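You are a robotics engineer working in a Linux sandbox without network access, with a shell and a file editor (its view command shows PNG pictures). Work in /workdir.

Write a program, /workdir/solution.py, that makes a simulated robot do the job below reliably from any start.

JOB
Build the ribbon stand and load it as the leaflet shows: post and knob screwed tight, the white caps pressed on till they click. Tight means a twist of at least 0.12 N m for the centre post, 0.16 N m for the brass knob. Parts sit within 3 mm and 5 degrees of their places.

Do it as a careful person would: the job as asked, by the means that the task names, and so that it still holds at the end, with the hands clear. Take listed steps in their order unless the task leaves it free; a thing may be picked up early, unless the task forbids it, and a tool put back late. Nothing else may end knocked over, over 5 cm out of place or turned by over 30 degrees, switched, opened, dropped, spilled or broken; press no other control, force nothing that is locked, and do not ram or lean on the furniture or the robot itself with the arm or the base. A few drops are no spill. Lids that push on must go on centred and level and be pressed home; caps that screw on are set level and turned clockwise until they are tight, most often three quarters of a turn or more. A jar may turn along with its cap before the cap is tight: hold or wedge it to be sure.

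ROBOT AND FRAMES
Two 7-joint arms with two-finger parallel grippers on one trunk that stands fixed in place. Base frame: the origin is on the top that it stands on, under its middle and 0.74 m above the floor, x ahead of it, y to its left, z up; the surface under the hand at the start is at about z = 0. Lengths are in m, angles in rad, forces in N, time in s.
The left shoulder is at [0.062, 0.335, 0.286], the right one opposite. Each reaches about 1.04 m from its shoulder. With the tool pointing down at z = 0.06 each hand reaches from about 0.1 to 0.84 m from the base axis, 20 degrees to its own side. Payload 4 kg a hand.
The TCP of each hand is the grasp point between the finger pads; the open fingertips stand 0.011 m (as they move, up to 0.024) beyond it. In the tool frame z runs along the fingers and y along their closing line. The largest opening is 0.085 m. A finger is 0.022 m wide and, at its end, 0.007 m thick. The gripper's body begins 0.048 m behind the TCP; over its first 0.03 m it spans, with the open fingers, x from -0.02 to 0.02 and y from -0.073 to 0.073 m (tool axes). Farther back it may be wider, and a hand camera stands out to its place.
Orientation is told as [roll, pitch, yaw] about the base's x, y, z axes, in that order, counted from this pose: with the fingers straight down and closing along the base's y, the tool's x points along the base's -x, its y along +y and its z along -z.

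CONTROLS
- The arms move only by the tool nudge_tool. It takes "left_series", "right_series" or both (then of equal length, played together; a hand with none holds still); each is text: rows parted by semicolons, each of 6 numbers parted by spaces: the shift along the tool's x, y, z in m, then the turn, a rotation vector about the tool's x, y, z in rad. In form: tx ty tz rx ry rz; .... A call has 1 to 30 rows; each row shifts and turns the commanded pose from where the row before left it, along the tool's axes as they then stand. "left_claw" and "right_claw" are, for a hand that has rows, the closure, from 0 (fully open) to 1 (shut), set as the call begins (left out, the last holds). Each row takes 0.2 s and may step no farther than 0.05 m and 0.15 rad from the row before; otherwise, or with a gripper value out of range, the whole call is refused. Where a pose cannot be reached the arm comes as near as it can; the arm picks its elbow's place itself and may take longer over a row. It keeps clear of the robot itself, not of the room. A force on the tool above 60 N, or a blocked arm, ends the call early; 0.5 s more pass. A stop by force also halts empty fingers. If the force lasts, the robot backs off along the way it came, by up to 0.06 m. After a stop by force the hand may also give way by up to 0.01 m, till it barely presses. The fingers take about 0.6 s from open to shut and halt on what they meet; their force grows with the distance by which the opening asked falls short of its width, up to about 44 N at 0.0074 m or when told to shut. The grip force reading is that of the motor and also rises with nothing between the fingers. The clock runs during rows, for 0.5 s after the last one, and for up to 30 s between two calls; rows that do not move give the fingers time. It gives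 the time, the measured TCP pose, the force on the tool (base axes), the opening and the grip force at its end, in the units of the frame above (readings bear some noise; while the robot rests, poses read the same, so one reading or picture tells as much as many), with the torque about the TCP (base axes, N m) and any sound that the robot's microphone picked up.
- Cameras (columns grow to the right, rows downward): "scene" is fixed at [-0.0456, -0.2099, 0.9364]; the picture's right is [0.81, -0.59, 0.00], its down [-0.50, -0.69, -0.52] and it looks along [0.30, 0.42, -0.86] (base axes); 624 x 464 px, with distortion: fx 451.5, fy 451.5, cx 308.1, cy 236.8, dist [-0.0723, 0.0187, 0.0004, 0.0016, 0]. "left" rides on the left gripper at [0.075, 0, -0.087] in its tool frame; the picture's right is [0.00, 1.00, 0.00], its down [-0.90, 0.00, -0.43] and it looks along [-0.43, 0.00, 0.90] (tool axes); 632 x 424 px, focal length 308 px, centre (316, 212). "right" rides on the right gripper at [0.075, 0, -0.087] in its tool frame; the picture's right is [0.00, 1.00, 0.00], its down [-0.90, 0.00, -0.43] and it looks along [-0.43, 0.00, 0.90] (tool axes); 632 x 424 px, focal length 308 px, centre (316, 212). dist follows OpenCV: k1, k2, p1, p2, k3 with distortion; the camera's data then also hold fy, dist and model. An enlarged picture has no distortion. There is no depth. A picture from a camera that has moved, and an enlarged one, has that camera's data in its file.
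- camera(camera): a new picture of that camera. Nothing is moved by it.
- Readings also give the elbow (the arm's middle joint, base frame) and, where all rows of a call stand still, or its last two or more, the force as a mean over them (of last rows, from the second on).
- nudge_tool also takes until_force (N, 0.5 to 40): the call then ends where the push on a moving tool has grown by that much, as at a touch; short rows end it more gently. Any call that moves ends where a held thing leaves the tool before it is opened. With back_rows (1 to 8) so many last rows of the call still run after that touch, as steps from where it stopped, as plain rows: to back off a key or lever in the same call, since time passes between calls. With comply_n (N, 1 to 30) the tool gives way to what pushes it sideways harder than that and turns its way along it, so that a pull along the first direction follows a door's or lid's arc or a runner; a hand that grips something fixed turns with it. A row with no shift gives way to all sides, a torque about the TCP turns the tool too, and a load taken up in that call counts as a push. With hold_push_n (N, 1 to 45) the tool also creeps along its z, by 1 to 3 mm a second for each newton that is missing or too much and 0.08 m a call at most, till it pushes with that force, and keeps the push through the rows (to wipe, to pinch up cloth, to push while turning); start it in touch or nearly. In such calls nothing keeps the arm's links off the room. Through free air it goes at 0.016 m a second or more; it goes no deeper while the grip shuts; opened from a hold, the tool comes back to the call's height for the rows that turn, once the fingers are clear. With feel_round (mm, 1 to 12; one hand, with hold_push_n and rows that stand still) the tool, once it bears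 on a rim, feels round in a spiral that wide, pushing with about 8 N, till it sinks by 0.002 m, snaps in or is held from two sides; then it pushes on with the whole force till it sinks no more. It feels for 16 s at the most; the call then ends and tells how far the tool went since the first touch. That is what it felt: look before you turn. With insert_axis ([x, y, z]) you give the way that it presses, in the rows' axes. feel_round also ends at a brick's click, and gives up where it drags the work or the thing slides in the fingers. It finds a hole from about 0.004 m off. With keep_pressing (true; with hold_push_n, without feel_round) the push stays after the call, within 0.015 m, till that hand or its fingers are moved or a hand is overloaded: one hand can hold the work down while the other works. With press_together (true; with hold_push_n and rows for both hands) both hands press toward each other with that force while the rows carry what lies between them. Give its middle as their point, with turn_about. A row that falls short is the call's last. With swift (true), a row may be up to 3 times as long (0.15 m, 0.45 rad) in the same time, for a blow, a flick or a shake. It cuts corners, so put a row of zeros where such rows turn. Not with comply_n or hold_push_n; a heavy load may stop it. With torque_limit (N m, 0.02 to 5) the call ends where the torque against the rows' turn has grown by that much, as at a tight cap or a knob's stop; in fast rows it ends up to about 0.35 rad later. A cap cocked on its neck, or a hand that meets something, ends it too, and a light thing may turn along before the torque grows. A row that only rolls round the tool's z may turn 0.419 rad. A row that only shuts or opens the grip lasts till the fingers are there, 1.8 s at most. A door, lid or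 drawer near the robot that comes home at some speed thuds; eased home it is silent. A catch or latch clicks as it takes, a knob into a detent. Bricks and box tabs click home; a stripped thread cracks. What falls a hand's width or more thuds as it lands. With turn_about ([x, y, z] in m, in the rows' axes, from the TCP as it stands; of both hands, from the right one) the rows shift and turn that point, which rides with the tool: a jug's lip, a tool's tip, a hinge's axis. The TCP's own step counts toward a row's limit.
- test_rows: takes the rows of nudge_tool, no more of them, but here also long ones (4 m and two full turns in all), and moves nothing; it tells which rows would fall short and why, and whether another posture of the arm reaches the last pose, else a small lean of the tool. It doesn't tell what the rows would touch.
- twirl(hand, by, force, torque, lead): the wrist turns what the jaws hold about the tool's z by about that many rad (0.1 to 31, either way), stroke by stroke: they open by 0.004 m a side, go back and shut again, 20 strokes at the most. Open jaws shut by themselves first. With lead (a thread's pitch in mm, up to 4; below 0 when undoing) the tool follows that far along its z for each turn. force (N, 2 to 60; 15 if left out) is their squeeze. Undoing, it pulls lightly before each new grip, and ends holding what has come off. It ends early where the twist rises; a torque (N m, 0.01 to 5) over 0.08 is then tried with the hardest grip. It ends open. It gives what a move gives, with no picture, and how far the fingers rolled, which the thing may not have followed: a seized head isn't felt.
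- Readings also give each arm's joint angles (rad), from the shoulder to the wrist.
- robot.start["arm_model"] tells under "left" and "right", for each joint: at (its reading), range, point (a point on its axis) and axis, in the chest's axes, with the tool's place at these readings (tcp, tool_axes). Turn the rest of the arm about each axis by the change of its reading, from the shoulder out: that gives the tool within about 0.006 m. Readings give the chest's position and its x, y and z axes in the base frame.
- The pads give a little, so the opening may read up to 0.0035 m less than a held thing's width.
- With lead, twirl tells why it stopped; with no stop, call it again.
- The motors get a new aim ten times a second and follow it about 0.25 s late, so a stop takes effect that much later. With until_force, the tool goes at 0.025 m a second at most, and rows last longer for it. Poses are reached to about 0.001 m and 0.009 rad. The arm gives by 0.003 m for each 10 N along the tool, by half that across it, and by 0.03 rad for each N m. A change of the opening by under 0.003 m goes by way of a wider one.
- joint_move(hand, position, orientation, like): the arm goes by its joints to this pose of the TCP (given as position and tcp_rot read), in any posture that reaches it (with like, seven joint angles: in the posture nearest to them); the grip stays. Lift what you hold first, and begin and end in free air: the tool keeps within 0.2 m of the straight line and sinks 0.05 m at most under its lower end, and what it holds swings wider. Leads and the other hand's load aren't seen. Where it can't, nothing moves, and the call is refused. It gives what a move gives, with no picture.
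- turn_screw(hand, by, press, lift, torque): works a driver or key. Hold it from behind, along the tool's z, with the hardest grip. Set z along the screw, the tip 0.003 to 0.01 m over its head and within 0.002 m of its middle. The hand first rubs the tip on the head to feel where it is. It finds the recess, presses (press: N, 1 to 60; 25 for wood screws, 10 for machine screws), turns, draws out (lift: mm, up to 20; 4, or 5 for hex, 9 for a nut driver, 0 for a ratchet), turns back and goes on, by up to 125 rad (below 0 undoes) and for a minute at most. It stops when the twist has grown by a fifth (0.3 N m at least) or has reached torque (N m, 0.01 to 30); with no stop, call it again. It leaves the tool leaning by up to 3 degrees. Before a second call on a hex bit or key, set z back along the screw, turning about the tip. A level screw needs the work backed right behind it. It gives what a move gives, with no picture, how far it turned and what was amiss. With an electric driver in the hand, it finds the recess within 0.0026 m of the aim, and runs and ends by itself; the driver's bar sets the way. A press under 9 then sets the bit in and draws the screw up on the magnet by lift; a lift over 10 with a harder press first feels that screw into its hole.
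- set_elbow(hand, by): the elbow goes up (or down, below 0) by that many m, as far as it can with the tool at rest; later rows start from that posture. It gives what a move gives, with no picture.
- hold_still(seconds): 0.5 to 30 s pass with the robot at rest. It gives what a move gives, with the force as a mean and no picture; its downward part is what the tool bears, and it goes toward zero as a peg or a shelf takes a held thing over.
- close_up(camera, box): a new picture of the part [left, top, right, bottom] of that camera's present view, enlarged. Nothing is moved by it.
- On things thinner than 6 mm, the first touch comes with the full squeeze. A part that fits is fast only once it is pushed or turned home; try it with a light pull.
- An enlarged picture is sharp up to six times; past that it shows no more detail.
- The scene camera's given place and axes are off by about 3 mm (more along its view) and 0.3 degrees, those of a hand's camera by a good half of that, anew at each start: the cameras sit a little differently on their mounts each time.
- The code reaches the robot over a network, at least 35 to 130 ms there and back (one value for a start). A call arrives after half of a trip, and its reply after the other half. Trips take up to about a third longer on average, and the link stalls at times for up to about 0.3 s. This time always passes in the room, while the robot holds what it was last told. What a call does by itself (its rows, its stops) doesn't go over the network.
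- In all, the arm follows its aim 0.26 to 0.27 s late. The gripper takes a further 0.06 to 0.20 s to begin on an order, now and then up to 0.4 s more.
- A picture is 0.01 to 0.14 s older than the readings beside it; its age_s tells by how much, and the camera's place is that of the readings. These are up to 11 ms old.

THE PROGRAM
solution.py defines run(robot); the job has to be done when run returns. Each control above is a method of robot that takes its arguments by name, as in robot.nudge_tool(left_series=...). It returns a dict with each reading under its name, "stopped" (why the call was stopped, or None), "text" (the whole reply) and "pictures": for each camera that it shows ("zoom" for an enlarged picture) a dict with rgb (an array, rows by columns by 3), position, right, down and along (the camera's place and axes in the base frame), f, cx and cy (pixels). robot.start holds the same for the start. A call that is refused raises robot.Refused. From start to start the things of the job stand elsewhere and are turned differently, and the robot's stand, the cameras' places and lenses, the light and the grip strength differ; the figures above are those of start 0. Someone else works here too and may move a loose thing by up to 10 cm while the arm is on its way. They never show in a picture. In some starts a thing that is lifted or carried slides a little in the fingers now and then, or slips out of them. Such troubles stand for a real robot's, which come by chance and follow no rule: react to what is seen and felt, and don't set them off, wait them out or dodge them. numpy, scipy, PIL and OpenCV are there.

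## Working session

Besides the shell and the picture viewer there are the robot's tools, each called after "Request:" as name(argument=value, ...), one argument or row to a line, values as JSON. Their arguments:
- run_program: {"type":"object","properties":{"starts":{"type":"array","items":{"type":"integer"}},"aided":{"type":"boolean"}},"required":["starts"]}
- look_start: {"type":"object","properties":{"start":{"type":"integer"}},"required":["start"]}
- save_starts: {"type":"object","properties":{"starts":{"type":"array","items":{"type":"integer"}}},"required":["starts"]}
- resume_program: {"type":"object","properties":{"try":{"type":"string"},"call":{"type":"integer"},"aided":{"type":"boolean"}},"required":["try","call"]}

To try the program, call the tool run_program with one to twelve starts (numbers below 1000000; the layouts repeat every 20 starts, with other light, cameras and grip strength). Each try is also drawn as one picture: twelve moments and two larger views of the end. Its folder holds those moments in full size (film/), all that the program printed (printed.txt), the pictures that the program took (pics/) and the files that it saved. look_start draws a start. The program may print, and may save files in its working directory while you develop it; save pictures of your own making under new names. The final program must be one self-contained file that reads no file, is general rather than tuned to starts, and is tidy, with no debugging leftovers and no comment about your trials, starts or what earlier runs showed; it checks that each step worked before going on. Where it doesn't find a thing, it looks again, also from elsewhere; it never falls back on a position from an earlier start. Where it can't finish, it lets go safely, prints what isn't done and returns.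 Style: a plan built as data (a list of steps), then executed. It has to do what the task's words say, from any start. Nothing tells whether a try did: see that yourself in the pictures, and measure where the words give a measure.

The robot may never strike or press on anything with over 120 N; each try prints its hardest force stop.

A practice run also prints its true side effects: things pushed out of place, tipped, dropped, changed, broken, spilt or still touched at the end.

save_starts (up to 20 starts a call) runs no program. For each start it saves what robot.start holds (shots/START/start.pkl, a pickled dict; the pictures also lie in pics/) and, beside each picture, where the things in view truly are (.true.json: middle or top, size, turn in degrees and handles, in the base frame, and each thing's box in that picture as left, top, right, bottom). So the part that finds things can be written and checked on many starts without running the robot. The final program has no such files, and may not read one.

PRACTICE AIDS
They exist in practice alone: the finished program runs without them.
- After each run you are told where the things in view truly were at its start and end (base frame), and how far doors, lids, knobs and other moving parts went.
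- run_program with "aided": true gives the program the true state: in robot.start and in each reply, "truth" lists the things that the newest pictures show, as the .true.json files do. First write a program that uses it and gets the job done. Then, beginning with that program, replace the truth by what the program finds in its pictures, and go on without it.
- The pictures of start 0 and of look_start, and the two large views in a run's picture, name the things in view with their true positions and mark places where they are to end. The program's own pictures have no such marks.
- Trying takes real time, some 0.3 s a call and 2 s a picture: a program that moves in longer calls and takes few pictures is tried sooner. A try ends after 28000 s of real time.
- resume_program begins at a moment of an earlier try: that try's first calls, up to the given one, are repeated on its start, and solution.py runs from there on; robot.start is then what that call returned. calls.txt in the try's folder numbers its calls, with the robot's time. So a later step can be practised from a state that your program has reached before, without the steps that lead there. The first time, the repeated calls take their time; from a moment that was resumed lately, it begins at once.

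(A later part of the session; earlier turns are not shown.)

```bash
cd /workdir && cat src/50* src/55* 
```

```text
# ---------------------------------------------------------------- the arms

UPPER_ARM, FOREARM, HAND_LENGTH = 0.4208, 0.3143, 0.3095
STEADY = 0.6                # seconds for the hand to come to rest before a picture
HIGHEST = 0.3               # the TCP stays at or below this height
CLEARANCE = 0.015           # kept from all things on the way


class Arm:
    def __init__(self, robot, side):
        self.robot, self.side, self.sign = robot, side, 1 if side == 'left' else -1
        self.reply = robot.start
        chest = Pose(np.array(robot.start['chest position']), np.array(robot.start['chest axes']).T)
        first, second = robot.start['arm_model'][side]['point'][:2]
        self.shoulder = chest.world(at_height(first, second[2]))
        self.lens = Lens(np.full(3, 150, np.float32))
        self.part = self.held = None        # what it holds, and that part's pose in the tool's frame
        self.clicked = False

    def reading(self, name):
        return np.array(self.reply[f'{self.side}_{name}'], float)

    @property
    def pose(self):
        return Pose(self.reading('position'), Rotation.from_euler('xyz', self.reading('tcp_rot')).as_matrix() @ DOWN)

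    @property
    def width(self):
        return round(float(self.reading('gripper_width')), 3)

    def balls(self):
        hand = hand_balls(self.width)
        return hand if self.part is None else np.r_[hand, self.part.balls(self.held)]

    def rest(self, middle):
        """Where it waits, out of the way of work around this y."""
        aside = np.clip(middle - 0.6 - self.shoulder[1], 0.24 * self.sign, 0.24)
        return Pose(at_height(self.shoulder, 0.28) + 0.32 * toward(np.arcsin(aside / 0.32)), attitude(0.))

    def posture(self, pose):
        """The plain joint angles for this pose: the elbow up and the upper arm not twisted."""
        wrist = pose.world([0, 0, -HAND_LENGTH]) - self.shoulder
        reach, swing = np.linalg.norm(wrist), heading_of(wrist)
        elbow = np.arccos(np.clip((reach ** 2 - UPPER_ARM ** 2 - FOREARM ** 2) / (2 * UPPER_ARM * FOREARM), -1, 1))
        lift = np.arccos(wrist[2] / reach) - np.arctan2(FOREARM * np.sin(elbow), UPPER_ARM + FOREARM * np.cos(elbow))
        hand = (turn(UP * swing) @ turn([0, lift + elbow, 0])).T @ pose.R
        twist, bend, roll = heading_of(hand[:, 2]), np.arccos(min(hand[2, 2], 1)), -heading_of(hand[2])
        return np.array([-self.sign * swing, lift, 0, elbow, self.sign * twist, bend, self.sign * roll])

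    def poses_at(self, postures):
        """The hand's poses for a table of plain joint angles."""
        swing, lift, _, elbow, twist, bend, roll = (postures * [-self.sign, 1, 1, 1, self.sign, 1, self.sign]).T
        upper, fore = (Rotation.from_euler('ZY', np.c_[swing, pitch]) for pitch in (lift, lift + elbow))
        hand = fore * Rotation.from_euler('ZYZ', np.c_[twist, bend, roll + np.pi])
        places = self.shoulder + upper.apply(UP * UPPER_ARM) + fore.apply(UP * FOREARM) + hand.apply(UP * HAND_LENGTH)
        return list(map(Pose, places, hand.as_matrix()))

    def strain(self, pose):
        """A cost for working near the arm's limits; infinite beyond them."""
        swing, _, _, elbow, twist, bend, roll = np.abs(self.posture(pose))
        if swing > 2.2 or not 0.47 < elbow < 2.5 or twist > 1.9 or not 0.35 < bend < 1.95 or roll > 2.9:
            return np.inf
        if apart(np.linspace(self.shoulder, pose.world([0, 0, -HAND_LENGTH]), 20), MAST).min() < 0.085:
            return np.inf
        return 0.1 * (roll / 2.75) ** 4 + 0.3 * max(0, 1 - elbow)

    def stopovers(self, end):
        """Poses above one end of a way, and farther out in the open, that the way may pass through."""
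        outward = self.shoulder + 0.33 * toward(heading_of(end.p - self.shoulder))
        heights = [*np.arange(end.p[2] + 0.04, HIGHEST - 0.02, 0.05), HIGHEST]
        poses = [Pose(at_height(end.p, z), end.R) for z in heights]
        poses += [Pose(at_height(place, z), attitude(end.heading))
                  for place in (end.p, outward, (0.3, end.p[1])) for z in (0.14, 0.22, HIGHEST)]
        return [pose for pose in poses if self.strain(pose) < np.inf]

    def route(self, goal, blocks, room):
        """Postures between which straight moves of the joints lead to the goal, with this room to spare; or None."""
        balls, ends = self.balls(), (self.pose, goal)
        postures = np.array([self.posture(pose) for pose in (*ends, *self.stopovers(ends[0]), *self.stopovers(goal))])
        at_ends = [(end, gaps(end, balls, blocks) - 0.002) for end in ends]
        wanted = np.min([gaps(end.shifted(2 * room * UP), balls, blocks) - 0.004 for end in ends], 0).clip(max=room)

        def is_clear(pose):
            allowed = [gap + 0.3 * np.linalg.norm(pose.p - end.p) for end, gap in at_ends]
            return (pose.world([0, 0, -HAND_LENGTH])[2] < HIGHEST + HAND_LENGTH + 0.02
                    and (gaps(pose, balls, blocks) >= np.min([wanted, *allowed], 0)).all())

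        @lru_cache(None)
        def is_free(leg):
            poses = self.poses_at(np.linspace(*postures[list(leg)], int(lengths[leg] / 0.025) + 3)[1:-1])
            return all(map(is_clear, poses[4::9] + poses))

        lengths = np.linalg.norm((postures[:, None] - postures) * [1, 1, 1, 1, 0.7, 0.7, 0.3], axis=2)
        costs = lengths + 0.15
        while True:
            to_go, onward = dijkstra(costs, indices=1, return_predecessors=True)
            if to_go[0] == np.inf:
                return None
            way = [0]
            while way[-1] != 1:
                way.append(onward[way[-1]])
            blocked = next((leg for leg in zip(way, way[1:]) if not is_free(leg)), None)
            if blocked is None:
                return postures[way]
            costs[blocked] = costs[blocked[::-1]] = np.inf

    # -- moving

    def call(self, control, **arguments):
        """Runs a control; returns why it was stopped, if it was."""
        try:
            self.reply = getattr(self.robot, control)(**arguments)
        except self.robot.Refused as refusal:
            raise NoWay(f'the robot refused a move ({refusal})') from refusal
        self.clicked |= any(sound in str(self.reply.get('heard')) for sound in ('snap', 'click'))
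        if self.part is not None and self.width < self.part.kind.width - 0.007:
            lost, self.part, self.held = self.part, None, None
            lost.pose, lost.last_seen = None, self.pose.p
            raise Mishap(f'the {lost.name} slipped out of the fingers')
        return self.reply['stopped']

    def send(self, rows, **options):
        for first in range(0, len(rows), 30):
            series = ';'.join(' '.join(f'{x:.6f}' for x in row) for row in rows[first:first + 30])
            stopped = self.call('nudge_tool', **{self.side + '_series': series}, **options)
            if stopped:
                return stopped
        return None

    def shift(self, by):
        """Moves in a straight line through free air."""
        goal, count = self.pose.p + by, int(np.linalg.norm(by) / 0.02) + 1
        stopped = self.send([np.r_[by @ self.pose.R / count, 0, 0, 0]] * count)
        if stopped or np.linalg.norm(self.pose.p - goal) > 0.015:
            raise Mishap(stopped or 'the hand fell short of its aim')

    def settle(self, goal, point=(0, 0, 0)):
        """Goes to a goal nearby so that a point of the tool's frame is closely in place, as seen from above."""
        aim = goal
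        for _ in range(3):
            try:
                self.swing_to(aim, self.reading('joint angles'))
            except NoWay:           # close to the robot itself, only straight moves are allowed
                self.shift(goal.world(point) - self.pose.world(point))
            error = at_height(goal.world(point) - self.pose.world(point), 0)
            if np.linalg.norm(error) < 0.0007:
                break
            aim = aim.shifted(0.7 * error)

    def feel(self, by, force, step):
        """Goes straight until it meets that force; tells whether it did."""
        count = int(np.linalg.norm(by) / step) + 1
        return bool(self.send([np.r_[by @ self.pose.R / count, 0, 0, 0]] * count, until_force=force))

    def lower(self, depth, force, step=0.0015):
        return self.feel(-UP * max(depth, 0), force, step)

    def set_fingers(self, width):
        self.send([np.zeros(6)], **{self.side + '_claw': float(np.clip(1 - width / OPEN, 0, 1))})

    def twirl(self, by, torque):
        return self.call('twirl', hand=self.side, by=by, force=20., torque=torque, lead=THREAD_PITCH)

    def swing_to(self, pose, like=None):
        """Goes by the joints, into the plain posture or one like the given."""
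        like = self.posture(pose) if like is None else like
        stopped = self.call('joint_move', hand=self.side, position=pose.p.tolist(), like=like.tolist(),
                            orientation=Rotation.from_matrix(pose.R @ DOWN).as_euler('xyz').tolist())
        if stopped:
            raise Mishap(stopped)

    def untwist(self):
        """Turns the upper arm back, in small steps and with the hand in its place, where it has wandered round."""
        pose, now = self.pose, self.reading('joint angles')
        for share in np.linspace(0, 1, int(abs(now[2]) / 0.3 + 0.5) + 1)[1:]:
            self.swing_to(pose, now + share * wrapped(self.posture(pose) - now))

    def swing_along(self, route, goal):
        """Passes through the postures of a route, in short moves that cannot stray from it."""
        self.untwist()
        stops = []
        for here, there in zip(route, route[1:]):
            stops += list(np.linspace(here, there, int((np.abs(there - here) / ([0.7] * 6 + [2.5])).max()) + 2)[1:])
        for pose, like in zip([*self.poses_at(np.array(stops))[:-1], goal], stops):
            self.swing_to(pose, like)

    # -- looking

    def picture(self, data):
        return Picture(data, self.lens, [self.pose.world(block) for block in finger_blocks(self.width)])

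    def look(self):
        self.call('hold_still', seconds=STEADY)
        return self.picture(self.robot.camera(camera=self.side)['pictures'][self.side])

    def zoom(self, points, border):
        """An enlarged picture of these points with a border round them."""
        self.call('hold_still', seconds=STEADY)
        first = self.robot.start['pictures'][self.side]
        size = np.array(first['rgb'].shape[1::-1])
        seen = self.pose.carrying(CAMERA).local(points)
        depth = np.maximum(seen[:, 2:], 0.04)
        low, high = (size / 2 + first['f'] * (seen[:, :2] + side * border) / depth for side in (-1, 1))
        box = np.r_[np.clip(low.min(0), 0, size - 40), np.clip(high.max(0), 40, size)]
        data = self.robot.close_up(camera=self.side, box=box.astype(int).tolist())['pictures']['zoom']
        shrink = min(1., 4500 * depth.mean() / data['f'])
        rgb = cv2.resize(np.asarray(data['rgb'], np.uint8), None, fx=shrink, fy=shrink, interpolation=cv2.INTER_AREA)
        return self.picture({**data, 'rgb': rgb, **{key: data[key] * shrink for key in ('f', 'cx', 'cy')}})


# ---------------------------------------------------------------- choosing grasps

SPINS = np.arange(24) * np.pi / 12
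LEANS = (0., 0.2, -0.2, 0.35, -0.35, 0.52, -0.52, 0.65, -0.65, 0.785, -0.785)
FINGER_ROOM = 0.011         # by how much the fingers open wider than a part


class Grasp(NamedTuple):
    cost: float
    arm: Arm
    pose: Pose              # of the hand
    held: Pose              # of the part, in the tool's frame
    put_down: float = None  # the tilt at which the part must be put down for a better grasp


def slant_of(held):
    """The hand's lean once the part that it holds is upright."""
    return np.arctan2(held.R[0, 2], -held.R[2, 2])


def opening_for(part):
    return round(part.kind.width + FINGER_ROOM, 3)


def hand_on(part, lying, R, height, aside, floor, put_down):
    """The pose of a hand with axes R on the part, the part's pose in it, and the length that the pads hold.

    It grips at that height above the part's foot, that far aside along the tool's x, and stays above the floor.
    """
    shape, axis = part.shape, lying.R[:, 2]
    grip = lying.world([0.027 * (shape is PLATE), 0, height - shape.height / 2])
    squaring = turn(np.cross(R[:, 1], axis) * (axis @ R[:, 1]))
    squared = Pose(grip + squaring @ (lying.p - grip), squaring @ lying.R)
    floors = [(UP, floor + 0.002)]
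    if put_down is not None:
        up = R @ attitude(0., slant_of(Pose(grip, R.T @ squared.R)) + put_down)[2]
        floors.append((up, squared.p @ up - half_height(shape, up @ squared.R) + 0.001))
    tip = grip + R @ [aside, 0, 0.007]
    for up, level in floors:
        tip = tip + up * max(0, level + 0.011 * abs(R[:, 0] @ up) - tip @ up)
    stout = shape.levels[shape.radii > 0.85 * shape.radius] - squared.local(grip)[2]
    x, _, z = Pose(tip, R).local(grip + np.arange(stout.min(), stout.max(), 0.0005)[:, None] * squared.R[:, 2]).T
    pose = Pose(tip - fingertip(part.kind.width) * R[:, 2], R)
    return pose, pose.inverse().carrying(squared), 0.0005 * ((np.abs(x) < 0.011) & (z < 0)).sum()


def grasps(arm, part, blocks, put_down=None):
    """The ways to take the part so that it can be mounted, or else be put down at that tilt."""
    axis, found = part.pose.R[:, 2], []
    floors = sorted({0., MAT_TOP, floor_under(part.pose.p, blocks)})
    if part.is_long and abs(axis[2]) < 0.5:
        places = [(height, 0.) for height in (part.kind.grip, 0.075, 0.05, 0.095, 0.03, 0.01)]
    else:
        places = [(part.kind.grip, aside) for aside in (0., 0.005, -0.005)]
    if part.shape is PLATE:
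        arms = [Pose(part.pose.p, part.pose.R @ turn(UP * a)) for a in RING_HEADINGS.values()]
        ways = [(lying, heading_of(lying.R[:, 0]) + flip) for lying in arms for flip in (0, np.pi)]
    else:
        ends_up = [part.pose, part.pose.overturned()][:1 + part.kind.reversible]
        ways = [(lying, heading_of(axis) + spin) for lying in ends_up for spin in SPINS]
    for lying, heading in ways:
        axis = lying.R[:, 2]
        tilt = np.arctan2(-axis @ toward(heading), axis[2])
        askew = abs(axis @ toward(heading + np.pi / 2))
        for lean in (tilt, *LEANS[int(abs(tilt) < 0.05):]):
            lean = lean * (abs(lean) > 0.05)
            after = abs(wrapped(lean - tilt + (put_down or 0)))
            if askew > 0.5 or abs(lean) > 0.8 or after > (part.kind.slant if put_down is None else 0.85):
                continue
            for (height, aside), floor in product(places, floors):
                pose, held, hold = hand_on(part, lying, attitude(heading, lean), height, aside, floor, put_down)
                cost = arm.strain(pose) + arm.strain(pose.shifted(0.05 * UP)) if hold > 0.0035 else np.inf
                if cost < np.inf:
                    cost += crowding(pose, hand_balls(opening_for(part)), blocks)
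                if cost < np.inf:
                    failed = [bad.R[:, 1] for bad in part.spoilt if apart(bad.p, pose.p) < 0.02]
                    cost += (0.5 * (abs(lean) + after) + 5 * max(0, askew - 0.04) + 60 * max(0, 0.012 - hold)
                             + 0.04 * abs(wrapped(heading - arm.pose.heading)) + 60 * abs(aside)
                             + sum(2 * (pose.R[:, 1] @ closing) ** 6 for closing in failed))
                    found.append(Grasp(cost, arm, pose, held, put_down))
                    break
    return sorted(found, key=lambda grasp: grasp.cost)


def best_placing(arm, part, held, targets, rise, blocks, heading):
    """(cost, hand's pose) for the easiest of the part's target poses, each given with a cost of its own."""
    best = np.inf, None
    for cost, target in targets:
        pose = target.carrying(held.inverse())
        cost += 0.04 * abs(wrapped(pose.heading - heading))
        if cost < best[0]:
            cost += arm.strain(pose) + arm.strain(pose.shifted(rise * UP))
        if cost < best[0]:
            cost += crowding(pose, hand_balls(opening_for(part)), blocks)
        if cost < best[0]:
            best = cost, pose
    return best
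```

```bash
cd /workdir && cat src/65* src/70*
```

```text
# ---------------------------------------------------------------- handling parts

ATTEMPTS = 9
PUSH = 0.04                 # how far a hand goes to push a part free
GRIP_SLACK = np.array([0.001, 0.0005, 0.0004, 0.015, 0.02, 0.02])      # along and about the tool's axes
SLIDE_SLACK = np.array([0.001, 0.0003, 0.002, 0.01, 0.05, 0.02])


class Handler(Looker):
    """Picks parts up, stands them upright and lets go of them."""

    def seat(self, step, part):
        """The part's pose when mounted."""
        return self.scene.base.carrying(Pose(SEATS[step.seat] + UP * (step.foot + part.shape.height / 2), np.eye(3)))

    def mounting(self, arm, step, part, held, heading):
        """(cost, pose) of the hand that has the part on its seat, or as near as the peg lets it."""
        seat = self.seat(step, part)
        if part.shape is PLATE:
            spins = heading_of(seat.R[:, 0]) + SPINS[::8]
        else:
            spins = heading_of(attitude(heading, slant_of(held)) @ held.R[:, 0]) + SPINS
        targets = [(0., pose) for pose in turned(seat.p, spins)]
        if part.is_roll:
            lift = step.entry - step.foot - part.shape.height / 2 - held.p[2] - 0.042
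            targets += [(1.5, pose) for pose in turned(seat.p + UP * lift, spins) if lift > 0]
        return best_placing(arm, part, held, targets, step.entry - step.foot + 0.015, self.blocks(arm, part), heading)

    def putting_down(self, arm, part, held, tilt, heading):
        """(cost, pose) of the hand that rests the part, at that tilt, on a free spot of the mat."""
        blocks, R = self.blocks(arm, part), attitude(0., slant_of(held) + tilt) @ held.R
        spots = self.scene.mat.world(grid(0.04, 0.08, 0.32)) * [1, 1, 0] + UP * MAT_TOP
        room = distances(spots, blocks[blocks[:, 2] > 0.015]).min(1)
        costs = 0.1 / room.clip(0.001, 0.15) + np.abs(apart(spots, arm.shoulder) - 0.42)

        def handy(lying):
            """Whether a hand could take it from there, leaning toward its foot if it is on its side."""
            hands = (Pose(lying.p + 0.03 * UP, attitude(heading_of(lying.R[:, 2]) + flip, lean))
                     for flip, lean in ((0., -0.785), (np.pi, 0.785)))
            return abs(R[2, 2]) > 0.9 or any(
                arm.strain(hand) < np.inf and crowding(hand, hand_balls(opening_for(part)), blocks) < np.inf
                for hand in hands)

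        places = [(costs[i], Pose(spots[i] + UP * half_height(part.shape, R[:, 2]), turn(UP * spin) @ R))
                  for i in costs.argsort()[:12] for spin in SPINS[::2]
                  if room[i] > part.shape.radius + np.hypot(*R[:2, 2]) * part.shape.height / 2 + 0.005]
        targets = [(cost + 500 * gap, lying.shifted((0.001 + gap) * UP))
                   for cost, lying in places if handy(lying) for gap in (0., 0.003, 0.01)]
        return best_placing(arm, part, held, targets, 0.04, blocks, heading)

    def choose_grasp(self, step, part):
        """The easiest grasp that mounts the part, or else one that brings it nearer to upright."""
        upside_down = part.pose.R[2, 2] < -0.5
        for tilts in ([None], [0.], [np.pi / 2, -np.pi / 2], [np.pi] * int(upside_down)):
            best = Grasp(np.inf, None, None, None)
            for arm, tilt in product(sorted(self.arms, key=lambda arm: arm is not self.arm), tilts):
                change, slants = 0.5 * (arm is not self.arm), set()
                for grasp in grasps(arm, part, self.blocks(arm, part), tilt) if change < best.cost else []:
                    slant = round(slant_of(grasp.held), 1), part.shape is PLATE and grasp.held.p[0] > 0
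                    if grasp.cost + change < best.cost and slant not in slants:
                        slants.add(slant)
                        cost, _ = (self.mounting(arm, step, part, grasp.held, grasp.pose.heading) if tilt is None else
                                   self.putting_down(arm, part, grasp.held, tilt, grasp.pose.heading))
                        best = min(best, grasp._replace(cost=grasp.cost + change + cost), key=lambda g: g.cost)
            if best.cost < np.inf:
                return best
        return None

    def push_free(self, part):
        """Pushes a part that the fingers cannot get round out into the open, with a shut hand."""
        axis, options = part.pose.R[:, 2], []
        low = part.pose.p[2] - half_height(part.shape, axis) + 0.004
        for arm, way in product(self.arms, toward(heading_of(axis) + SPINS[::2])):
            blocks = self.blocks(arm, part)
            before, *after = (gaps(part.pose.shifted(way * PUSH * share), part.balls(ORIGIN),
                                   blocks[blocks[:, 2] > low]).min() for share in (0, 0.5, 1))
            if min(after) < min(before - 0.001, 0.003):
                continue
            behind = at_height(part.pose.p - way * (half_height(part.shape, way @ part.pose.R) + 0.019), low)
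            for spin, lean in product(SPINS[::6], LEANS):
                R = attitude(heading_of(way) + spin, lean)
                poses = [Pose(behind + 0.011 * abs(lean) * UP - fingertip(0.) * R[:, 2] + shift, R)
                         for shift in (0.03 * UP, 0 * UP, way * PUSH)]
                cost = sum(arm.strain(pose) + crowding(pose, hand_balls(0.), blocks) for pose in poses)
                options.append((cost + abs(lean) - 100 * min(after[-1], 0.03), arm, poses))
        cost, arm, poses = min(options, key=lambda option: option[0], default=(np.inf, None, None))
        if cost == np.inf:
            raise Mishap(f'the hands cannot get at the {part.name}')
        self.use(arm)
        self.travel(poses[0], 0.)
        if not arm.lower(0.03, 4., 0.003):
            arm.feel(poses[2].p - poses[1].p, 6., 0.002)
            part.pose = part.pose.shifted(0.75 * at_height(arm.pose.p - poses[1].p, 0))
            arm.shift(0.1 * (poses[1].p - arm.pose.p))
        self.withdraw(part)

    def pick_up(self, part, grasp):
        self.use(grasp.arm)
        arm, spoilt = self.arm, part.spoilt
        part.spoilt += (grasp.pose,)
        over = part.block().top + 0.018 - grasp.pose.world([0, 0, fingertip(part.kind.width)])[2]
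        self.travel(grasp.pose.shifted(UP * over), opening_for(part))
        picture = arm.zoom(part.ends(part.pose), part.shape.radius + 0.01)
        still = refined(part.shape, part.pose, [picture], LEVEL_SLACK, 0.0015)
        if still.share < 0.42 * part.kind.clarity or apart(still.pose.p, part.pose.p) > 0.0025:
            part.spoilt = spoilt if part.setbacks < 2 else part.spoilt
            raise Mishap(f'the {part.name} is no longer where it was seen')
        if arm.lower(arm.pose.p[2] - grasp.pose.p[2] - 0.003, 5., 0.004):
            raise Mishap(f'a finger met something beside the {part.name}')
        arm.settle(grasp.pose)
        arm.set_fingers(0.)
        if not -0.005 < arm.width - part.kind.width < 0.003:
            raise Mishap(f'the fingers did not close squarely on the {part.name}')
        arm.part, arm.held = part, grasp.held.shifted((grasp.pose.p - arm.pose.p) @ arm.pose.R * [1, 0, 1])
        self.lift_clear()
        part.spoilt = ()

    def foot(self):
        """Where the lowest point of the held part is, under the middle of its foot."""
        part, pose = self.arm.part, self.arm.pose.carrying(self.arm.held)
        return at_height(part.ends(pose)[0], pose.p[2] - half_height(part.shape, pose.R[:, 2]))

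    def lift_clear(self):
        """Lifts the held part straight off, or out of, whatever is under it."""
        blocks, foot = self.blocks(self.arm, self.arm.part), self.foot()
        beneath = (distances(at_height(foot, 0), blocks)[0] < 0.001) & (blocks[:, 2] < 0.16)
        self.arm.shift(UP * max(0., blocks[beneath, 2].max() + 0.015 - foot[2]))

    def check_grip(self):
        """Measures how the part sits in the fingers, where it may have sunk or swung; tells whether that is clear."""
        arm, part, shape = self.arm, self.arm.part, self.arm.part.shape
        size = max(shape.height / 2, min(shape.radius, 0.03))
        expected, pads, axes = arm.pose.carrying(arm.held), arm.pose.world([0, 0, 0.01]), arm.pose.R
        picture = arm.zoom(part.ends(expected), shape.radius + 0.008 + 0.3 * size)
        for ring in RING_HEADINGS if shape is PEG else ():      # a hole in the base looks like a peg's end
            picture.hide(self.scene.base.world(circle(0.008, SEATS[ring])))
        swung = [Pose(pads + R @ (expected.p - pads) - 0.4 * size * UP, R @ expected.R)
                 for R in turn(np.outer(np.arange(-0.6, 0.61, 0.0012 / size), axes[:, 1]))]
        still = best_fit(shape, [expected], [picture], grid(0.0004, 0.0012, 0.0008, 0.0008) @ axes.T, 0.0005,
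                         GRIP_SLACK, axes)
        sunk, astray = (best_fit(shape, swung, [picture], shifts, 0.0007, SLIDE_SLACK, axes, keep=10) for shifts in
                        (grid(0.0008, z=0.5 * size), grid(0.0015, 0.3 * size, 0, 0.5 * size) @ axes.T))

        def merit(entry):
            fit, doubt = entry
            return fit.share - doubt - 0.1 * np.linalg.norm(part.ends(fit.pose)[0] - part.ends(expected)[0]) / size

        still = still._replace(pose=expected.part_way(still.pose, 0.5))
        fit, _ = max((still, 0.), (sunk, 0.06), (astray, 0.1), key=merit)
        arm.held = arm.pose.inverse().carrying(fit.pose)
        return fit.share > (0.15 if shape is CAP else 0.5 * part.kind.clarity)

    def let_go(self):
        arm, part = self.arm, self.arm.part
        part.pose = arm.pose.carrying(arm.held)
        arm.part = arm.held = None
        arm.set_fingers(opening_for(part))

    def withdraw(self, part):
        """Raises the open fingers until they are above the part."""
        arm = self.arm
        arm.shift(UP * (part.block().top + 0.02 - arm.pose.world([0, 0, fingertip(arm.width)])[2]))

    def put_down(self, tilts):
        """Rests the held part on the mat, at the first of these tilts that is possible."""
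        arm, part = self.arm, self.arm.part
        self.check_grip()
        poses = (self.putting_down(arm, part, arm.held, tilt, arm.pose.heading)[1] for tilt in tilts)
        pose = next((pose for pose in poses if pose is not None), None)
        if pose is None:
            raise Mishap('there is no free spot on the mat')
        self.travel(pose.shifted(0.02 * UP))
        arm.lower(0.035, 2.5, 0.0012)
        self.let_go()
        self.withdraw(part)

    def fetch(self, step, part):
        """Ends with the located part in a hand, held so that it can be mounted."""
        for _ in range(ATTEMPTS):
            grasp = self.choose_grasp(step, part)
            if grasp is None:
                self.push_free(part)
            else:
                self.pick_up(part, grasp)
                if grasp.put_down is None:
                    return
                self.put_down([grasp.put_down])
            self.locate(part)
        raise Mishap(f'the {part.name} could not be stood upright')

    def free_hand(self):
        """After a mishap: puts down what the hand holds, or else opens and raises it."""
        arm = self.arm
        with suppress(Mishap):
            arm.call('hold_still', seconds=1.)      # shows whether the part is still there
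        if arm.part is not None:
            self.lift_clear()
            self.put_down([0., np.pi / 2, -np.pi / 2, np.pi])
        else:
            if arm.reading('grip_force') > 3:
                arm.set_fingers(min(OPEN, arm.width + FINGER_ROOM))
            arm.shift(UP * np.clip(HIGHEST - arm.pose.p[2], 0, 0.07))


# ---------------------------------------------------------------- doing the job

def likeliest(misses):
    """The offset from a seat at which a part is most likely to go in, after misses at these offsets."""
    offsets = grid(0.0003, 0.004, 0.004)
    chance = np.exp(-apart(offsets, 0 * UP) / 0.001)
    for miss in misses:
        chance *= 1 - 0.85 * np.exp(-(apart(offsets, miss) / 0.0011) ** 4)
    return offsets[chance.argmax()]


class Job(Handler):
    def lined_up(self, step, height):
        """The hand's pose that has the held part's foot at this height over its seat, and the lowest such height."""
        arm = self.arm
        _, seated = self.mounting(arm, step, arm.part, arm.held, arm.pose.heading)
        if seated is None:
            raise Mishap(f'the {arm.part.name} sits too crooked in the fingers')
        lowest = arm.part.ends(seated.carrying(arm.held))[0, 2]
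        return seated.shifted(UP * (height - lowest)), lowest

    def centre(self, step, height, offset=0.):
        arm = self.arm
        arm.settle(self.lined_up(step, height)[0].shifted(offset), arm.part.ends(arm.held)[0])

    def descend(self, step, short_by, offset):
        """Lowers the held part, by touch; tells whether its foot came within short_by of its end."""
        entry = BASE_TOP + step.entry
        _, lowest = self.lined_up(step, entry)
        all_the_way = lowest < BASE_TOP + step.foot + 0.001
        self.centre(step, entry + 0.004, offset)
        for _ in range(6):
            height = self.foot()[2]
            if height > lowest + 0.03:
                self.arm.lower(min(0.045, height - lowest - 0.005), 3., 0.003)
            else:
                if not self.arm.lower(height - lowest + 0.006 * all_the_way, 3.) and all_the_way:
                    raise Mishap(f'the {self.arm.part.name} met nothing where its seat should be')
                if self.foot()[2] < lowest + short_by:
                    return True
            if self.foot()[2] > entry - 0.0045:
                break
            self.centre(step, self.foot()[2] + 0.001)
        return False

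    def engage(self, step, short_by):
        """Brings the held part onto its seat, feeling round for it if need be."""
        arm, part, entry, misses = self.arm, self.arm.part, BASE_TOP + step.entry, []
        self.travel(self.lined_up(step, entry + 0.02)[0])
        for _ in range(4):
            self.check_base()
            if not self.check_grip():
                raise Mishap(f'it is not clear how the {part.name} sits in the fingers')
            above, _ = self.lined_up(step, entry + 0.02)
            if apart(above.p, arm.pose.p) > 0.006 or abs(wrapped(above.heading - arm.pose.heading)) > 0.1:
                self.travel(above)
            for _ in range(1 if part.shape is PLATE else 3):
                if self.descend(step, short_by, likeliest(misses)):
                    return
                misses.append(self.foot() - self.seat(step, part).p)
                arm.shift(UP * max(0.004, entry + 0.004 - self.foot()[2]))
                if self.foot()[2] > entry + 0.008:      # it met something early, so it has sunk in the fingers
                    break
            self.lift_clear()
        raise Mishap(f'the {part.name} does not go onto its seat')

    def is_set_on(self, step, part):
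        """Whether the part is on its seat, even if not yet home."""
        return (apart(part.pose.p, self.seat(step, part).p) < 0.005 and part.pose.R[2, 2] > 0.97
                and BASE_TOP + step.foot - 0.004 < part.ends(part.pose)[0, 2] < BASE_TOP + step.entry - 0.002)

    def reach_over(self, part, place, height, width):
        """Brings an empty hand straight down over a part that is set on, until its fingertips are at that height."""
        place = at_height(place, height + fingertip(width))
        poses = [Pose(place, attitude(self.arm.pose.heading + spin)) for spin in sorted(wrapped(SPINS), key=abs)]
        blocks = self.blocks(self.arm, part)
        pose = min(poses, key=lambda pose: self.arm.strain(pose) + crowding(pose, hand_balls(width), blocks))
        self.travel(pose.shifted(UP * max(0.01, part.block().top + 0.015 - height)), width)
        if self.arm.lower(self.arm.pose.p[2] - place[2] - 0.002, 5., 0.003):
            raise Mishap(f'a finger met something beside the {part.name}')
        self.arm.settle(pose)

    # -- the ways of mounting that PLAN names

    def slide_home(self, step, part):
        self.fetch(step, part)
        self.engage(step, 0.005)
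        if part.is_roll and apart(self.foot(), self.seat(step, part).p) > 0.0008:
            self.centre(step, self.foot()[2] + 0.001)
        self.let_go()
        self.withdraw(part)

    def click_on(self, step, part):
        for arm in self.arms:
            arm.clicked = False
        if not self.is_set_on(step, part):
            self.fetch(step, part)
            self.engage(step, 0.006)
            self.let_go()
            self.withdraw(part)
        if not self.arm.clicked:
            self.reach_over(part, part.pose.p, part.block().top + 0.005, 0.)
            self.arm.lower(0.018, 14., 0.001)
            self.withdraw(part)

    def screw_on(self, step, part):
        if not self.is_set_on(step, part):
            self.fetch(step, part)
            self.engage(step, step.entry - step.foot - 0.0028)
            self.let_go()
            self.withdraw(part)
            self.locate(part)
            if not self.is_set_on(step, part):
                raise Mishap(f'the {part.name} did not stay on its thread')
        self.reach_over(part, self.scene.base.p, part.ends(part.pose)[0, 2] + part.kind.grip - 0.007, opening_for(part))
        arm, stopped = self.arm, None
        for _ in range(4):
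            stopped = stopped or arm.twirl(31., step.torque)
        if stopped and step.extra:
            arm.twirl(1.5, step.extra)
        self.withdraw(part)
        if 'rose to the torque' not in str(stopped):
            raise Mishap(f'the {part.name} did not come tight ({stopped})')

    # -- steps

    def confirm(self, step, part):
        """Looks whether the part sits in its place."""
        seat = part.pose = self.seat(step, part)
        if not self.measure(part, [seat], 0.005):
            part.pose = seat
            raise Mishap(f'the {part.name} is not seen in its place')
        off = part.pose.p - seat.p
        aside = 0.0018 if part.is_roll else 0.005       # all but the rolls are centred by their seats
        if np.hypot(*off[:2]) > aside or abs(off[2]) > 0.0022 or part.pose.R[2, 2] < np.cos(0.08):
            raise Mishap(f'the {part.name} does not sit right')
        part.mounted = True

    def carry_out(self, step):
        alike = [p for p in self.scene.parts if p.name == f'{step.colour} {step.kind}' and not p.mounted]
        for attempt in range(ATTEMPTS + len(alike)):
            part = min(alike, key=lambda p: (p.pose is None or not self.is_set_on(step, p), p.setbacks // 2))
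            try:
                if attempt:
                    self.free_hand()
                    self.choose_eye(self.scene.base.p, 0.2)
                    self.go_and_see(self.scene.base.p, 0.2)
                    self.check_base()
                self.locate(part)
                getattr(self, step.how)(step, part)
                self.confirm(step, part)
                return
            except Mishap as mishap:
                part.setbacks += 1
                print(f'Setback: {mishap}.')
        raise Mishap(f'the {part.name} could not be mounted')

    def leave(self):
        """Ends with the hands empty and clear of everything."""
        if self.arm is None:
            return
        with suppress(Mishap):
            self.free_hand()
        with suppress(Mishap):
            if self.arm.part is not None:
                part = self.arm.part
                self.arm.lower(self.foot()[2], 2.5, 0.003)
                self.let_go()
                self.withdraw(part)
        with suppress(Mishap):
            self.travel(self.arm.rest(self.middle))


def run(robot):
    job, steps = Job(robot), list(PLAN)
    try:
        job.survey()
        job.take_stock()
        while steps:
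            job.carry_out(steps[0])
            steps.pop(0)
        print('The ribbon stand is built and loaded.')
    except Mishap as mishap:
        print(f'Stopping, as {mishap}. Not mounted: ' + ', '.join(f'{step.colour} {step.kind}' for step in steps) + '.')
    job.leave()
```

```bash
cd /workdir && cat src/60* src/45*
```

```text
# ---------------------------------------------------------------- getting about and looking

BASE_SEEN = 0.06            # the support that is needed for the base, which its load partly hides
LYING_CLARITY = 0.65        # the share of a lying post's or peg's edges that a picture usually shows


class Looker:
    """Moves the hands about the table, one at a time, and finds things with their cameras."""

    def __init__(self, robot):
        self.arms = self.left, self.right = Arm(robot, 'left'), Arm(robot, 'right')
        self.scene = Scene([arm.shoulder for arm in self.arms])
        self.middle = (self.left.pose.p[1] + self.right.pose.p[1]) / 2      # the y of the workplace
        self.arm = None         # the arm at work; the other one is at rest

    def blocks(self, arm, without=None):
        """All that is in this arm's way, including the other arm's resting hand and forearm."""
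        other = self.right if arm is self.left else self.left
        hand = other.rest(self.middle).p
        span = (hand - other.shoulder) / 2
        forearm = Block(*(hand - span)[:2], 2., 0.05, heading_of(span), np.hypot(*span[:2]))
        return np.r_[self.scene.blocks(without), [Block(*hand[:2], 2., 0.11), forearm]]

    def use(self, arm):
        if self.arm not in (arm, None):
            self.travel(self.arm.rest(self.middle))
        self.arm = arm

    def travel(self, goal, width=None):
        """Moves clear of everything; the fingers narrow to width before the move, or widen to it afterwards."""
        arm = self.arm
        sag = 0. if arm.part is None else 0.2 * arm.part.shape.height       # how far a held part may slide down
        routes = (arm.route(goal, self.blocks(arm, arm.part), room) for room in (CLEARANCE + sag, CLEARANCE / 2))
        route = next((route for route in routes if route is not None), None)
        if route is None:
            raise NoWay('there is no free way for the hand')
        if width is not None and width < arm.width - 0.002:
            arm.set_fingers(width)
            return self.travel(goal)
        arm.swing_along(route, goal)
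        if width is not None and width > arm.width + 0.002:
            arm.set_fingers(width)

    def viewpoints(self, arm, point, depth, earlier=(), heading=None):
        """Yields (cost, pose) for an open hand that sees the point from that depth, and from a new side."""
        heading = arm.pose.heading if heading is None else heading
        blocks, hiding, options = self.blocks(arm), self.sight_blocks(arm, point), []
        for spin, lean, x, y, back in product(wrapped(SPINS[::2]), (0, 0.4, -0.4), (0.01, 0.06), (0.07, -0.07),
                                              (0, 0.05, 0.1, 0.15)):
            R = attitude(heading + spin, lean)
            pose = Pose(point - R @ [x, y, depth + back], R)
            way = unit(pose.world(CAMERA.p) - point)
            alike = sum(max(0, way @ unit(picture.camera.p - point) - 0.8) for picture in earlier)
            options.append((0.2 * abs(spin) + 0.5 * abs(lean) + 4 * back + 6 * alike + 3 * max(0, 0.8 - way[2])
                            + 0.3 * np.linalg.norm(pose.p - arm.reading('position')), pose))
        for cost, pose in sorted(options, key=lambda option: option[0]):
            if (pose.p[2] <= HIGHEST and arm.strain(pose) < np.inf
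                    and gaps(pose, hand_balls(OPEN), blocks).min() > 0.025
                    and in_sight(pose.world(CAMERA.p), point + 0.005 * UP, hiding)):
                yield cost, pose

    def sight_blocks(self, arm, point):
        """What could hide a thing at this point, grown so that all of a small thing stays in view."""
        blocks = self.blocks(arm)
        away = distances(at_height(point, 0), blocks)[0]
        blocks[:, 3] += np.clip(away - 0.015, 0, 0.012)
        return blocks[away > 0.002]

    def choose_eye(self, point, depth):
        """Changes to the other arm where that sees the point much better."""
        def cost(arm):
            return next(self.viewpoints(arm, point, depth), [np.inf])[0] + 0.4 * (arm is not self.arm)

        if cost(self.arm) > 0.7:
            self.use(min(sorted(self.arms, key=lambda arm: arm is not self.arm), key=cost))

    def go_and_see(self, point, depth, earlier=(), heading=None):
        for _, pose in islice(self.viewpoints(self.arm, point, depth, earlier, heading), 6):
            with suppress(NoWay):
                self.travel(pose, OPEN)
                return
        raise NoWay('the place cannot be seen')

    # -- the workplace

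    def sweep(self, middle, x):
        """Pictures of the whole table from above; both arms end at rest."""
        pictures = []
        for arm in (self.right, self.left):
            for count in range(4):
                y = middle + 0.14 * (arm.sign * count - (arm is self.right))
                pose = Pose(np.array([x, y, HIGHEST]), attitude(np.pi / 2))
                if arm.strain(pose) < np.inf:
                    arm.swing_to(pose)
                    pictures.append(arm.look())
            arm.swing_to(arm.rest(self.middle))
        return pictures

    def survey(self):
        pictures = []
        for x, offset in ((0.32, 0.), (0.38, -0.04), (0.26, 0.05)):
            pictures += self.sweep(self.middle + offset, x)
            for arm in self.arms:
                arm.lens.balance([picture for picture in pictures if picture.lens is arm.lens])
            try:
                self.scene.find_fixtures(pictures, [TopView(picture) for picture in pictures])
                break
            except Mishap as mishap:
                print(f'Looking again, as {mishap}.')
        else:
            raise Mishap('the workplace was not recognised')
        self.middle = self.scene.base.p[1]
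        for arm in (self.right, self.left):
            self.use(arm)
            self.calibrate()
        views = [TopView(picture) for picture in pictures]
        self.scene.find_parts(pictures, views)
        self.scene.find_clutter(views)

    def take_stock(self):
        """Makes sure of the parts that were not seen, or are hard to tell, from high up."""
        for part in self.scene.parts:
            if part.pose is None or part.shape is CAP:
                with suppress(Mishap):
                    self.locate(part)

    def calibrate(self):
        """Learns how the camera sits on the hand, and just where the base is, from all round the base."""
        arm, rough, pictures = self.arm, self.scene.base, []
        outward = heading_of(rough.p - arm.shoulder)
        for spin, depth in ((-2.2, 0.09), (-0.8, 0.2), (0.6, 0.09), (2., 0.17)):
            self.go_and_see(rough.p, depth, pictures, outward - arm.sign * spin)
            pictures.append(arm.look())

        def base_for(x):
            arm.lens.error = Pose(0.002 * x[:3], turn(0.004 * x[3:6]))
            return Pose(rough.p + [*0.005 * x[6:8], 0], turn(UP * 0.02 * x[8]) @ rough.R)

        def misfits(x):
            return np.concatenate([0.3 * x] + [o.misfit(base_for(x), *e) / 0.0003 for o, e in zip(outlines, edges)])

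        x = np.zeros(9)
        poses = [best_fit(BASE, [rough], [p], grid(0.001, 0.007, 0.007, 0.004), 0.0007, FLAT_SLACK).pose
                 for p in pictures]
        for reach in (0.001, 0.001, 0.0007):
            outlines = [Outline(BASE, pose, picture) for pose, picture in zip(poses, pictures)]
            edges = [outline.nearest_edges(reach) for outline in outlines]
            x = least_squares(misfits, x, loss='soft_l1').x
            poses = [base_for(x)] * len(pictures)
        self.scene.base = base_for(x)

    def check_base(self):
        """Follows the base, which stands loose, from a hand that is over it."""
        base = self.scene.base
        picture = self.arm.zoom(circle(BASE_RADIUS, base.p), 0.005)
        near = best_fit(BASE, [base], [picture], grid(0.001, 0.004, 0.004), 0.0007, LEVEL_SLACK)
        if near.support > BASE_SEEN:
            slight = apart(near.pose.world(BASE.points), base.world(BASE.points)).max() < 0.002
            self.scene.move_base(base.part_way(near.pose, 0.4 if slight else 1.))     # a slight change is partly noise
        else:
            guesses = turned(base.p, heading_of(base.R[:, 0]) + np.arange(-1, 1.01, 0.08))
            far = best_fit(BASE, guesses, [self.arm.look()], grid(0.004, 0.11, 0.11), 0.002, LEVEL_SLACK)
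            if far.support > max(BASE_SEEN, near.support + 2 * BASE_SEEN):
                self.scene.move_base(far.pose)

    # -- single parts

    def inspect(self, part, guesses, spread):
        """The part's pose near these guesses, from close pictures, and how clearly it shows (about 1 if it is there).

        It is seen from two sides, and from up to four where that leaves doubt.
        """
        point, pictures, shape = guesses[0].p, [], part.shape
        depth = 0.06 + max(shape.height / 2, shape.radius) + spread
        ends = np.concatenate([part.ends(guess) for guess in guesses])
        step, keep = (0.004, 12) if spread > 0.02 else (0.002, 40 if shape.radius < 0.02 else 6)

        def view():
            self.go_and_see(point, depth, pictures)
            pictures.append(self.arm.zoom(ends, shape.radius + spread + 0.005))

        self.choose_eye(point, depth)
        view()
        for views in (2, 3, 4):
            view()
            fit = best_fit(shape, guesses, pictures, grid(step, spread, spread), step / 2, FREE_SLACK, keep=keep)
            if views > 2 and shape is not PLATE:
                askew = best_fit(shape, [Pose(fit.pose.p, R) for R in ALL_TILTS], pictures,
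                                 grid(0.002, 0.006, 0.006, 0.008), 0.001, FREE_SLACK, keep=keep)
                fit = max(fit, askew, key=lambda f: f.support)
            pose, _, share = refined(shape, fit.pose, pictures, FREE_SLACK, 0.001)
            clarity = share / (LYING_CLARITY if part.is_long and pose.R[2, 2] < 0.9 else part.kind.clarity)
            if not 0.4 < clarity < 0.85 - 0.1 * (views - 2):
                break
        return pose.overturned() if part.kind.reversible and pose.R[2, 2] < 0 else pose, clarity

    def measure(self, part, guesses, spread=0.012, needed=0.5):
        """Looks closely for the part near these guesses; tells whether it is there."""
        pose, clarity = self.inspect(part, guesses, spread)
        twins = [twin.pose for twin in self.scene.parts if twin is not part and twin.shape is part.shape]
        taken = any(twin is not None and np.linalg.norm(twin.p - pose.p) < 0.012 for twin in twins)
        part.pose = pose if clarity >= needed and not taken else None
        return part.pose is not None

    def locate(self, part):
        """Finds the part: where it is thought to be, then round there, then all over the table."""
        if part.pose is not None:
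            part.last_seen = part.pose.p
            standing = part.is_long and part.pose.R[2, 2] > 0.9
            if self.measure(part, [part.pose] + ([] if standing else self.scene.resting_poses(part, part.pose.p))):
                return
        if not self.search(part, 0.7 if part.setbacks % 3 < 2 else 0.55):
            raise Mishap(f'the {part.name} was not found')

    def search(self, part, needed):
        scene, tried = self.scene, []
        last_seen = at_height(scene.base.p if part.last_seen is None else part.last_seen, 0.02)
        around = last_seen + 0.1 * toward(np.arange(3) * 2.1 + part.setbacks)
        areas = [np.array([x, self.middle + y, 0.02]) for x in (0.15, 0.45) for y in np.arange(-0.55, 0.4, 0.18)]
        for area in [last_seen, *around, *sorted(areas, key=lambda a: apart(a, last_seen))]:
            with suppress(NoWay):
                self.choose_eye(area, 0.2)
                self.go_and_see(area, 0.2)
                for place in scene.sightings([TopView(self.arm.look())], part.colour, min(part.shape.radius, 0.03))[:2]:
                    if all(apart(place, other) > 0.01 + 0.03 * part.is_long for other in tried):
                        tried.append(place)
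                        if self.measure(part, scene.resting_poses(part, place), 0.018 + 0.042 * part.is_long, needed):
                            return True
        return False


# ---------------------------------------------------------------- finding things

FLAT_SLACK = np.array([0.004, 0.004, 0.002, 0., 0., 0.05])      # shift and turn that a fit may need
LEVEL_SLACK = np.array([0.004, 0.004, 0., 0., 0., 0.05])
FREE_SLACK = np.array([0.003, 0.003, 0.003, 0.2, 0.2, 0.2])
MAST = (-0.02, 0.)          # where the mast of the robot's scene camera rises
SEEN = 0.28                 # a thing counts as seen from this share of its edges on


def nearest(pictures, point, count):
    return sorted((p for p in pictures if p.shows(point)), key=lambda p: apart(p.camera.p, point))[:count]


def turned(point, headings):
    return [Pose(point, turn(UP * heading)) for heading in headings]


def tilted(tilts):
    """Rotations by each (tilt, count): by that tilt, to that many sides."""
    return [turn(toward(2 * np.pi * i / count) * tilt) for tilt, count in tilts for i in range(count)]


ALL_TILTS = tilted([(tilt, 1 + int(21 * np.sin(tilt))) for tilt in np.linspace(0, np.pi, 11)])


class Scene:
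    """What has been seen on the table so far."""

    def __init__(self, shoulders):
        self.parts = [Part(f'{step.colour} {step.kind}', KINDS[step.kind], step.colour) for step in PLAN]
        self.base = self.mat = None
        self.table = Block(0.33, 0, 1., 0., 0., 0.4, 1.)
        self.clutter = []
        self.fixed = [Block(0, 0, 0., 9.),                                  # the table
                      Block(0.82, 0, 2., 0., 0., 0.1, 2.),                  # the wall behind it
                      Block(0.005, 0, 0.11, 0.06), Block(*MAST, 2., 0.05),          # the mast and its foot
                      *(Block(x, y, 2., 0.058) for x, y, _ in shoulders)]

    def ground(self):
        """The blocks of all that is no loose part."""
        return np.array(self.fixed + ([] if self.base is None else [Block(*self.base.p[:2], BASE_TOP, BASE_RADIUS)]))

    def part_blocks(self, without=None):
        return [block for part in self.parts if part.pose is not None and part is not without
                for block in part.blocks()]

    def blocks(self, without=None):
        clutter = [cell for cell in self.clutter if without is None or without.pose is None
                   or apart(cell, without.pose.p) > without.shape.radius + 0.02]
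        return np.array([*self.ground(), *self.part_blocks(without), *clutter])

    def move_base(self, base):
        for part in self.parts:
            if part.mounted:
                part.pose = base.carrying(self.base.inverse().carrying(part.pose))
        self.base = base

    def sightings(self, views, colour, radius):
        """Places of such patches that no known thing accounts for, the clearest first."""
        blobs = [(*blob, view.eye) for view in views for blob in view.blobs(colour, radius)]
        known = self.part_blocks()
        places = []
        for _, place, eye in sorted(blobs, key=lambda blob: -blob[0]):
            if (all(apart(place, other) > 0.012 + radius for other in places)
                    and distances(place, [self.table]).item() < 0
                    and not (known and distances(at_height(place, 0), known).min() < 0.004)
                    and in_sight(eye, place + 0.04 * (eye - place), self.fixed + known)):
                places.append(place)
        return places

    def fixture(self, name, fits):
        fit = max(fits, key=lambda f: f.support, default=None)
        if fit is None or fit.share < SEEN:
            raise Mishap(f'the {name} was not seen')
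        return fit.pose, heading_of(fit.pose.R[:, 0])

    def find_fixtures(self, pictures, views):
        """The base, its mat, the leaflet, and the rack with the post and the pegs."""
        base, heading = self.fixture('base', [
            best_fit(BASE, turned(at_height(place, BASE_TOP), np.arange(-1.1, 1.1, 0.1)),
                     nearest(pictures, place, 2), grid(0.003, 0.024, 0.024), 0.002, FLAT_SLACK)
            for place in self.sightings(views, 'brown', BASE_RADIUS)[:4]])
        base = max(turned(at_height(base.p, BASE_TOP), heading + np.array(list(RING_HEADINGS.values()))),
                   key=lambda pose: self.ring_match(pose, nearest(pictures, pose.p, 1)[0]))
        around = sorted(pictures, key=lambda p: apart(p.camera.p, base.p))
        mat, mat_heading = self.fixture('mat', [
            best_fit(MAT, turned(at_height(base.p, MAT_TOP), np.arange(-0.3, 0.31, 0.025)), around[:7],
                     grid(0.008, 0.05, 0.08), 0.004, FLAT_SLACK)])
        leaflet, leaflet_heading = self.fixture('leaflet', [
            best_fit(LEAFLET, turned(at_height(base.p + [0.23, 0, 0], 0), np.arange(-0.42, 0.43, 0.035)), around[:4],
                     grid(0.008, 0.1, 0.18), 0.004, FLAT_SLACK, keep=6)])
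        rack, rack_heading = self.fixture('rack', [
            best_fit(RACK, turned(at_height(place, RACK_TOP), np.arange(0, 6.28, 0.1)), nearest(pictures, place, 2),
                     grid(0.006, 0.07, 0.07), 0.003, FLAT_SLACK, keep=6)
            for place in self.sightings(views, 'wood', 0.03)[:4]])
        self.base, self.mat, self.table = base, mat, self.table._replace(y=base.p[1] - 0.14, half_y=0.64)
        self.fixed += [Block(0, mat.p[1] - 0.85, 2., 0., 0., 2., 0.1),      # the wall at the table's end
                       Block(*mat.p[:2], MAT_TOP, 0.002, mat_heading, *MAT_HALF),
                       Block(*leaflet.world([0.1, 0, 0])[:2], 0.275, 0.003, leaflet_heading, 0.1, LEAFLET_HALF + 0.003,
                             LEAFLET_SLOPE[0] / LEAFLET_SLOPE[2]),
                       Block(*rack.world([0, -0.0275, 0])[:2], RACK_TOP, 0.002, rack_heading, 0.025, 0.1025)]
        racked = [part for part in self.parts if part.is_long]
        for part, along in zip(racked, (-0.105, -0.05, 0., 0.05)):
            part.pose = Pose(at_height(rack.world([0, along, 0]), 0.013 + part.shape.height / 2), np.eye(3))

    @staticmethod
    def ring_match(base, picture):
        total = 0
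        for ring in RING_HEADINGS:
            pixels = picture.pixels(base.world(circle(0.03, SEATS[ring])))
            total += likeness(sample(picture.rgb, pixels[None]) / picture.lens.grey, ring).mean()
        return total

    def resting_poses(self, part, place):
        """The ways in which the part could lie at this place."""
        floors = sorted({floor_under(place + 0.015 * UP + aside, self.ground()) for aside in grid(0.012, 0.012, 0.012)})
        if part.shape is PLATE:
            return [pose for z in {0.023, *floors}
                    for pose in turned(at_height(place, z + 0.004), np.arange(0, 2.1, 0.07))]
        tilts = [(0., 1), (0.25, 4)]
        if part.is_long:
            tilts += [(np.pi / 2 + slope, 90) for slope in (0, 0.2, -0.2)]
        else:
            tilts += [(np.pi / 2, 28)] + [(0.97, 20)] * (part.shape is KNOB)
        tilts += [] if part.kind.reversible else [(np.pi, 1), (np.pi - 0.3, 4), (0.5, 6)]
        return [Pose(at_height(place, floor + half_height(part.shape, R[:, 2])), R)
                for floor in floors for R in tilted(tilts)]

    def find_parts(self, pictures, views):
        """Rough places for the parts that have none, the largest first."""
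        for part in sorted(self.parts, key=lambda p: -p.shape.radius):
            if part.pose is not None:
                continue
            places = self.sightings(views, part.colour, min(part.shape.radius, 0.03))
            if part.shape is CAP:
                part.pose = self.resting_poses(part, places[0])[0] if places else None
                continue
            fits = [best_fit(part.shape, [pose for pose in self.resting_poses(part, place) if abs(pose.R[2, 2]) > 0.9],
                             nearest(pictures, place, 2), grid(0.003, 0.015, 0.015, 0.003), 0.0015, FREE_SLACK, keep=2)
                    for place in places[:3]]
            fit = max(fits, key=lambda f: f.support, default=None)
            part.pose = fit.pose if fit and fit.share > 0.2 else None
            if part.shape is PLATE and part.pose is not None and part.pose.p[2] > 0.02:
                self.fixed.append(Block(*part.pose.p[:2], 0.023, 0.035))        # the disc that it rests on

    def find_clutter(self, views):
        """Large coloured patches that are no part of the job, such as cloths."""
        known, cells = self.blocks()[1:], set()
        for view in views:
            hue, saturation, _ = cv2.split(cv2.cvtColor(view.colours, cv2.COLOR_RGB2HSV))
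            covered = view.mean(view.valid & (saturation > 0.2) & (hue > 190), 0.012) > 0.9
            places = view.places[covered & (np.abs(view.places[..., 1] - view.eye[1]) < 0.25)][::9]
            cells |= {tuple(cell) for cell in (places[distances(places, known).min(1) > 0.02, :2] / 0.03).round()}
        self.clutter = [Block(0.03 * i, 0.03 * j, 0.05, 0.022) for i, j in cells]
```

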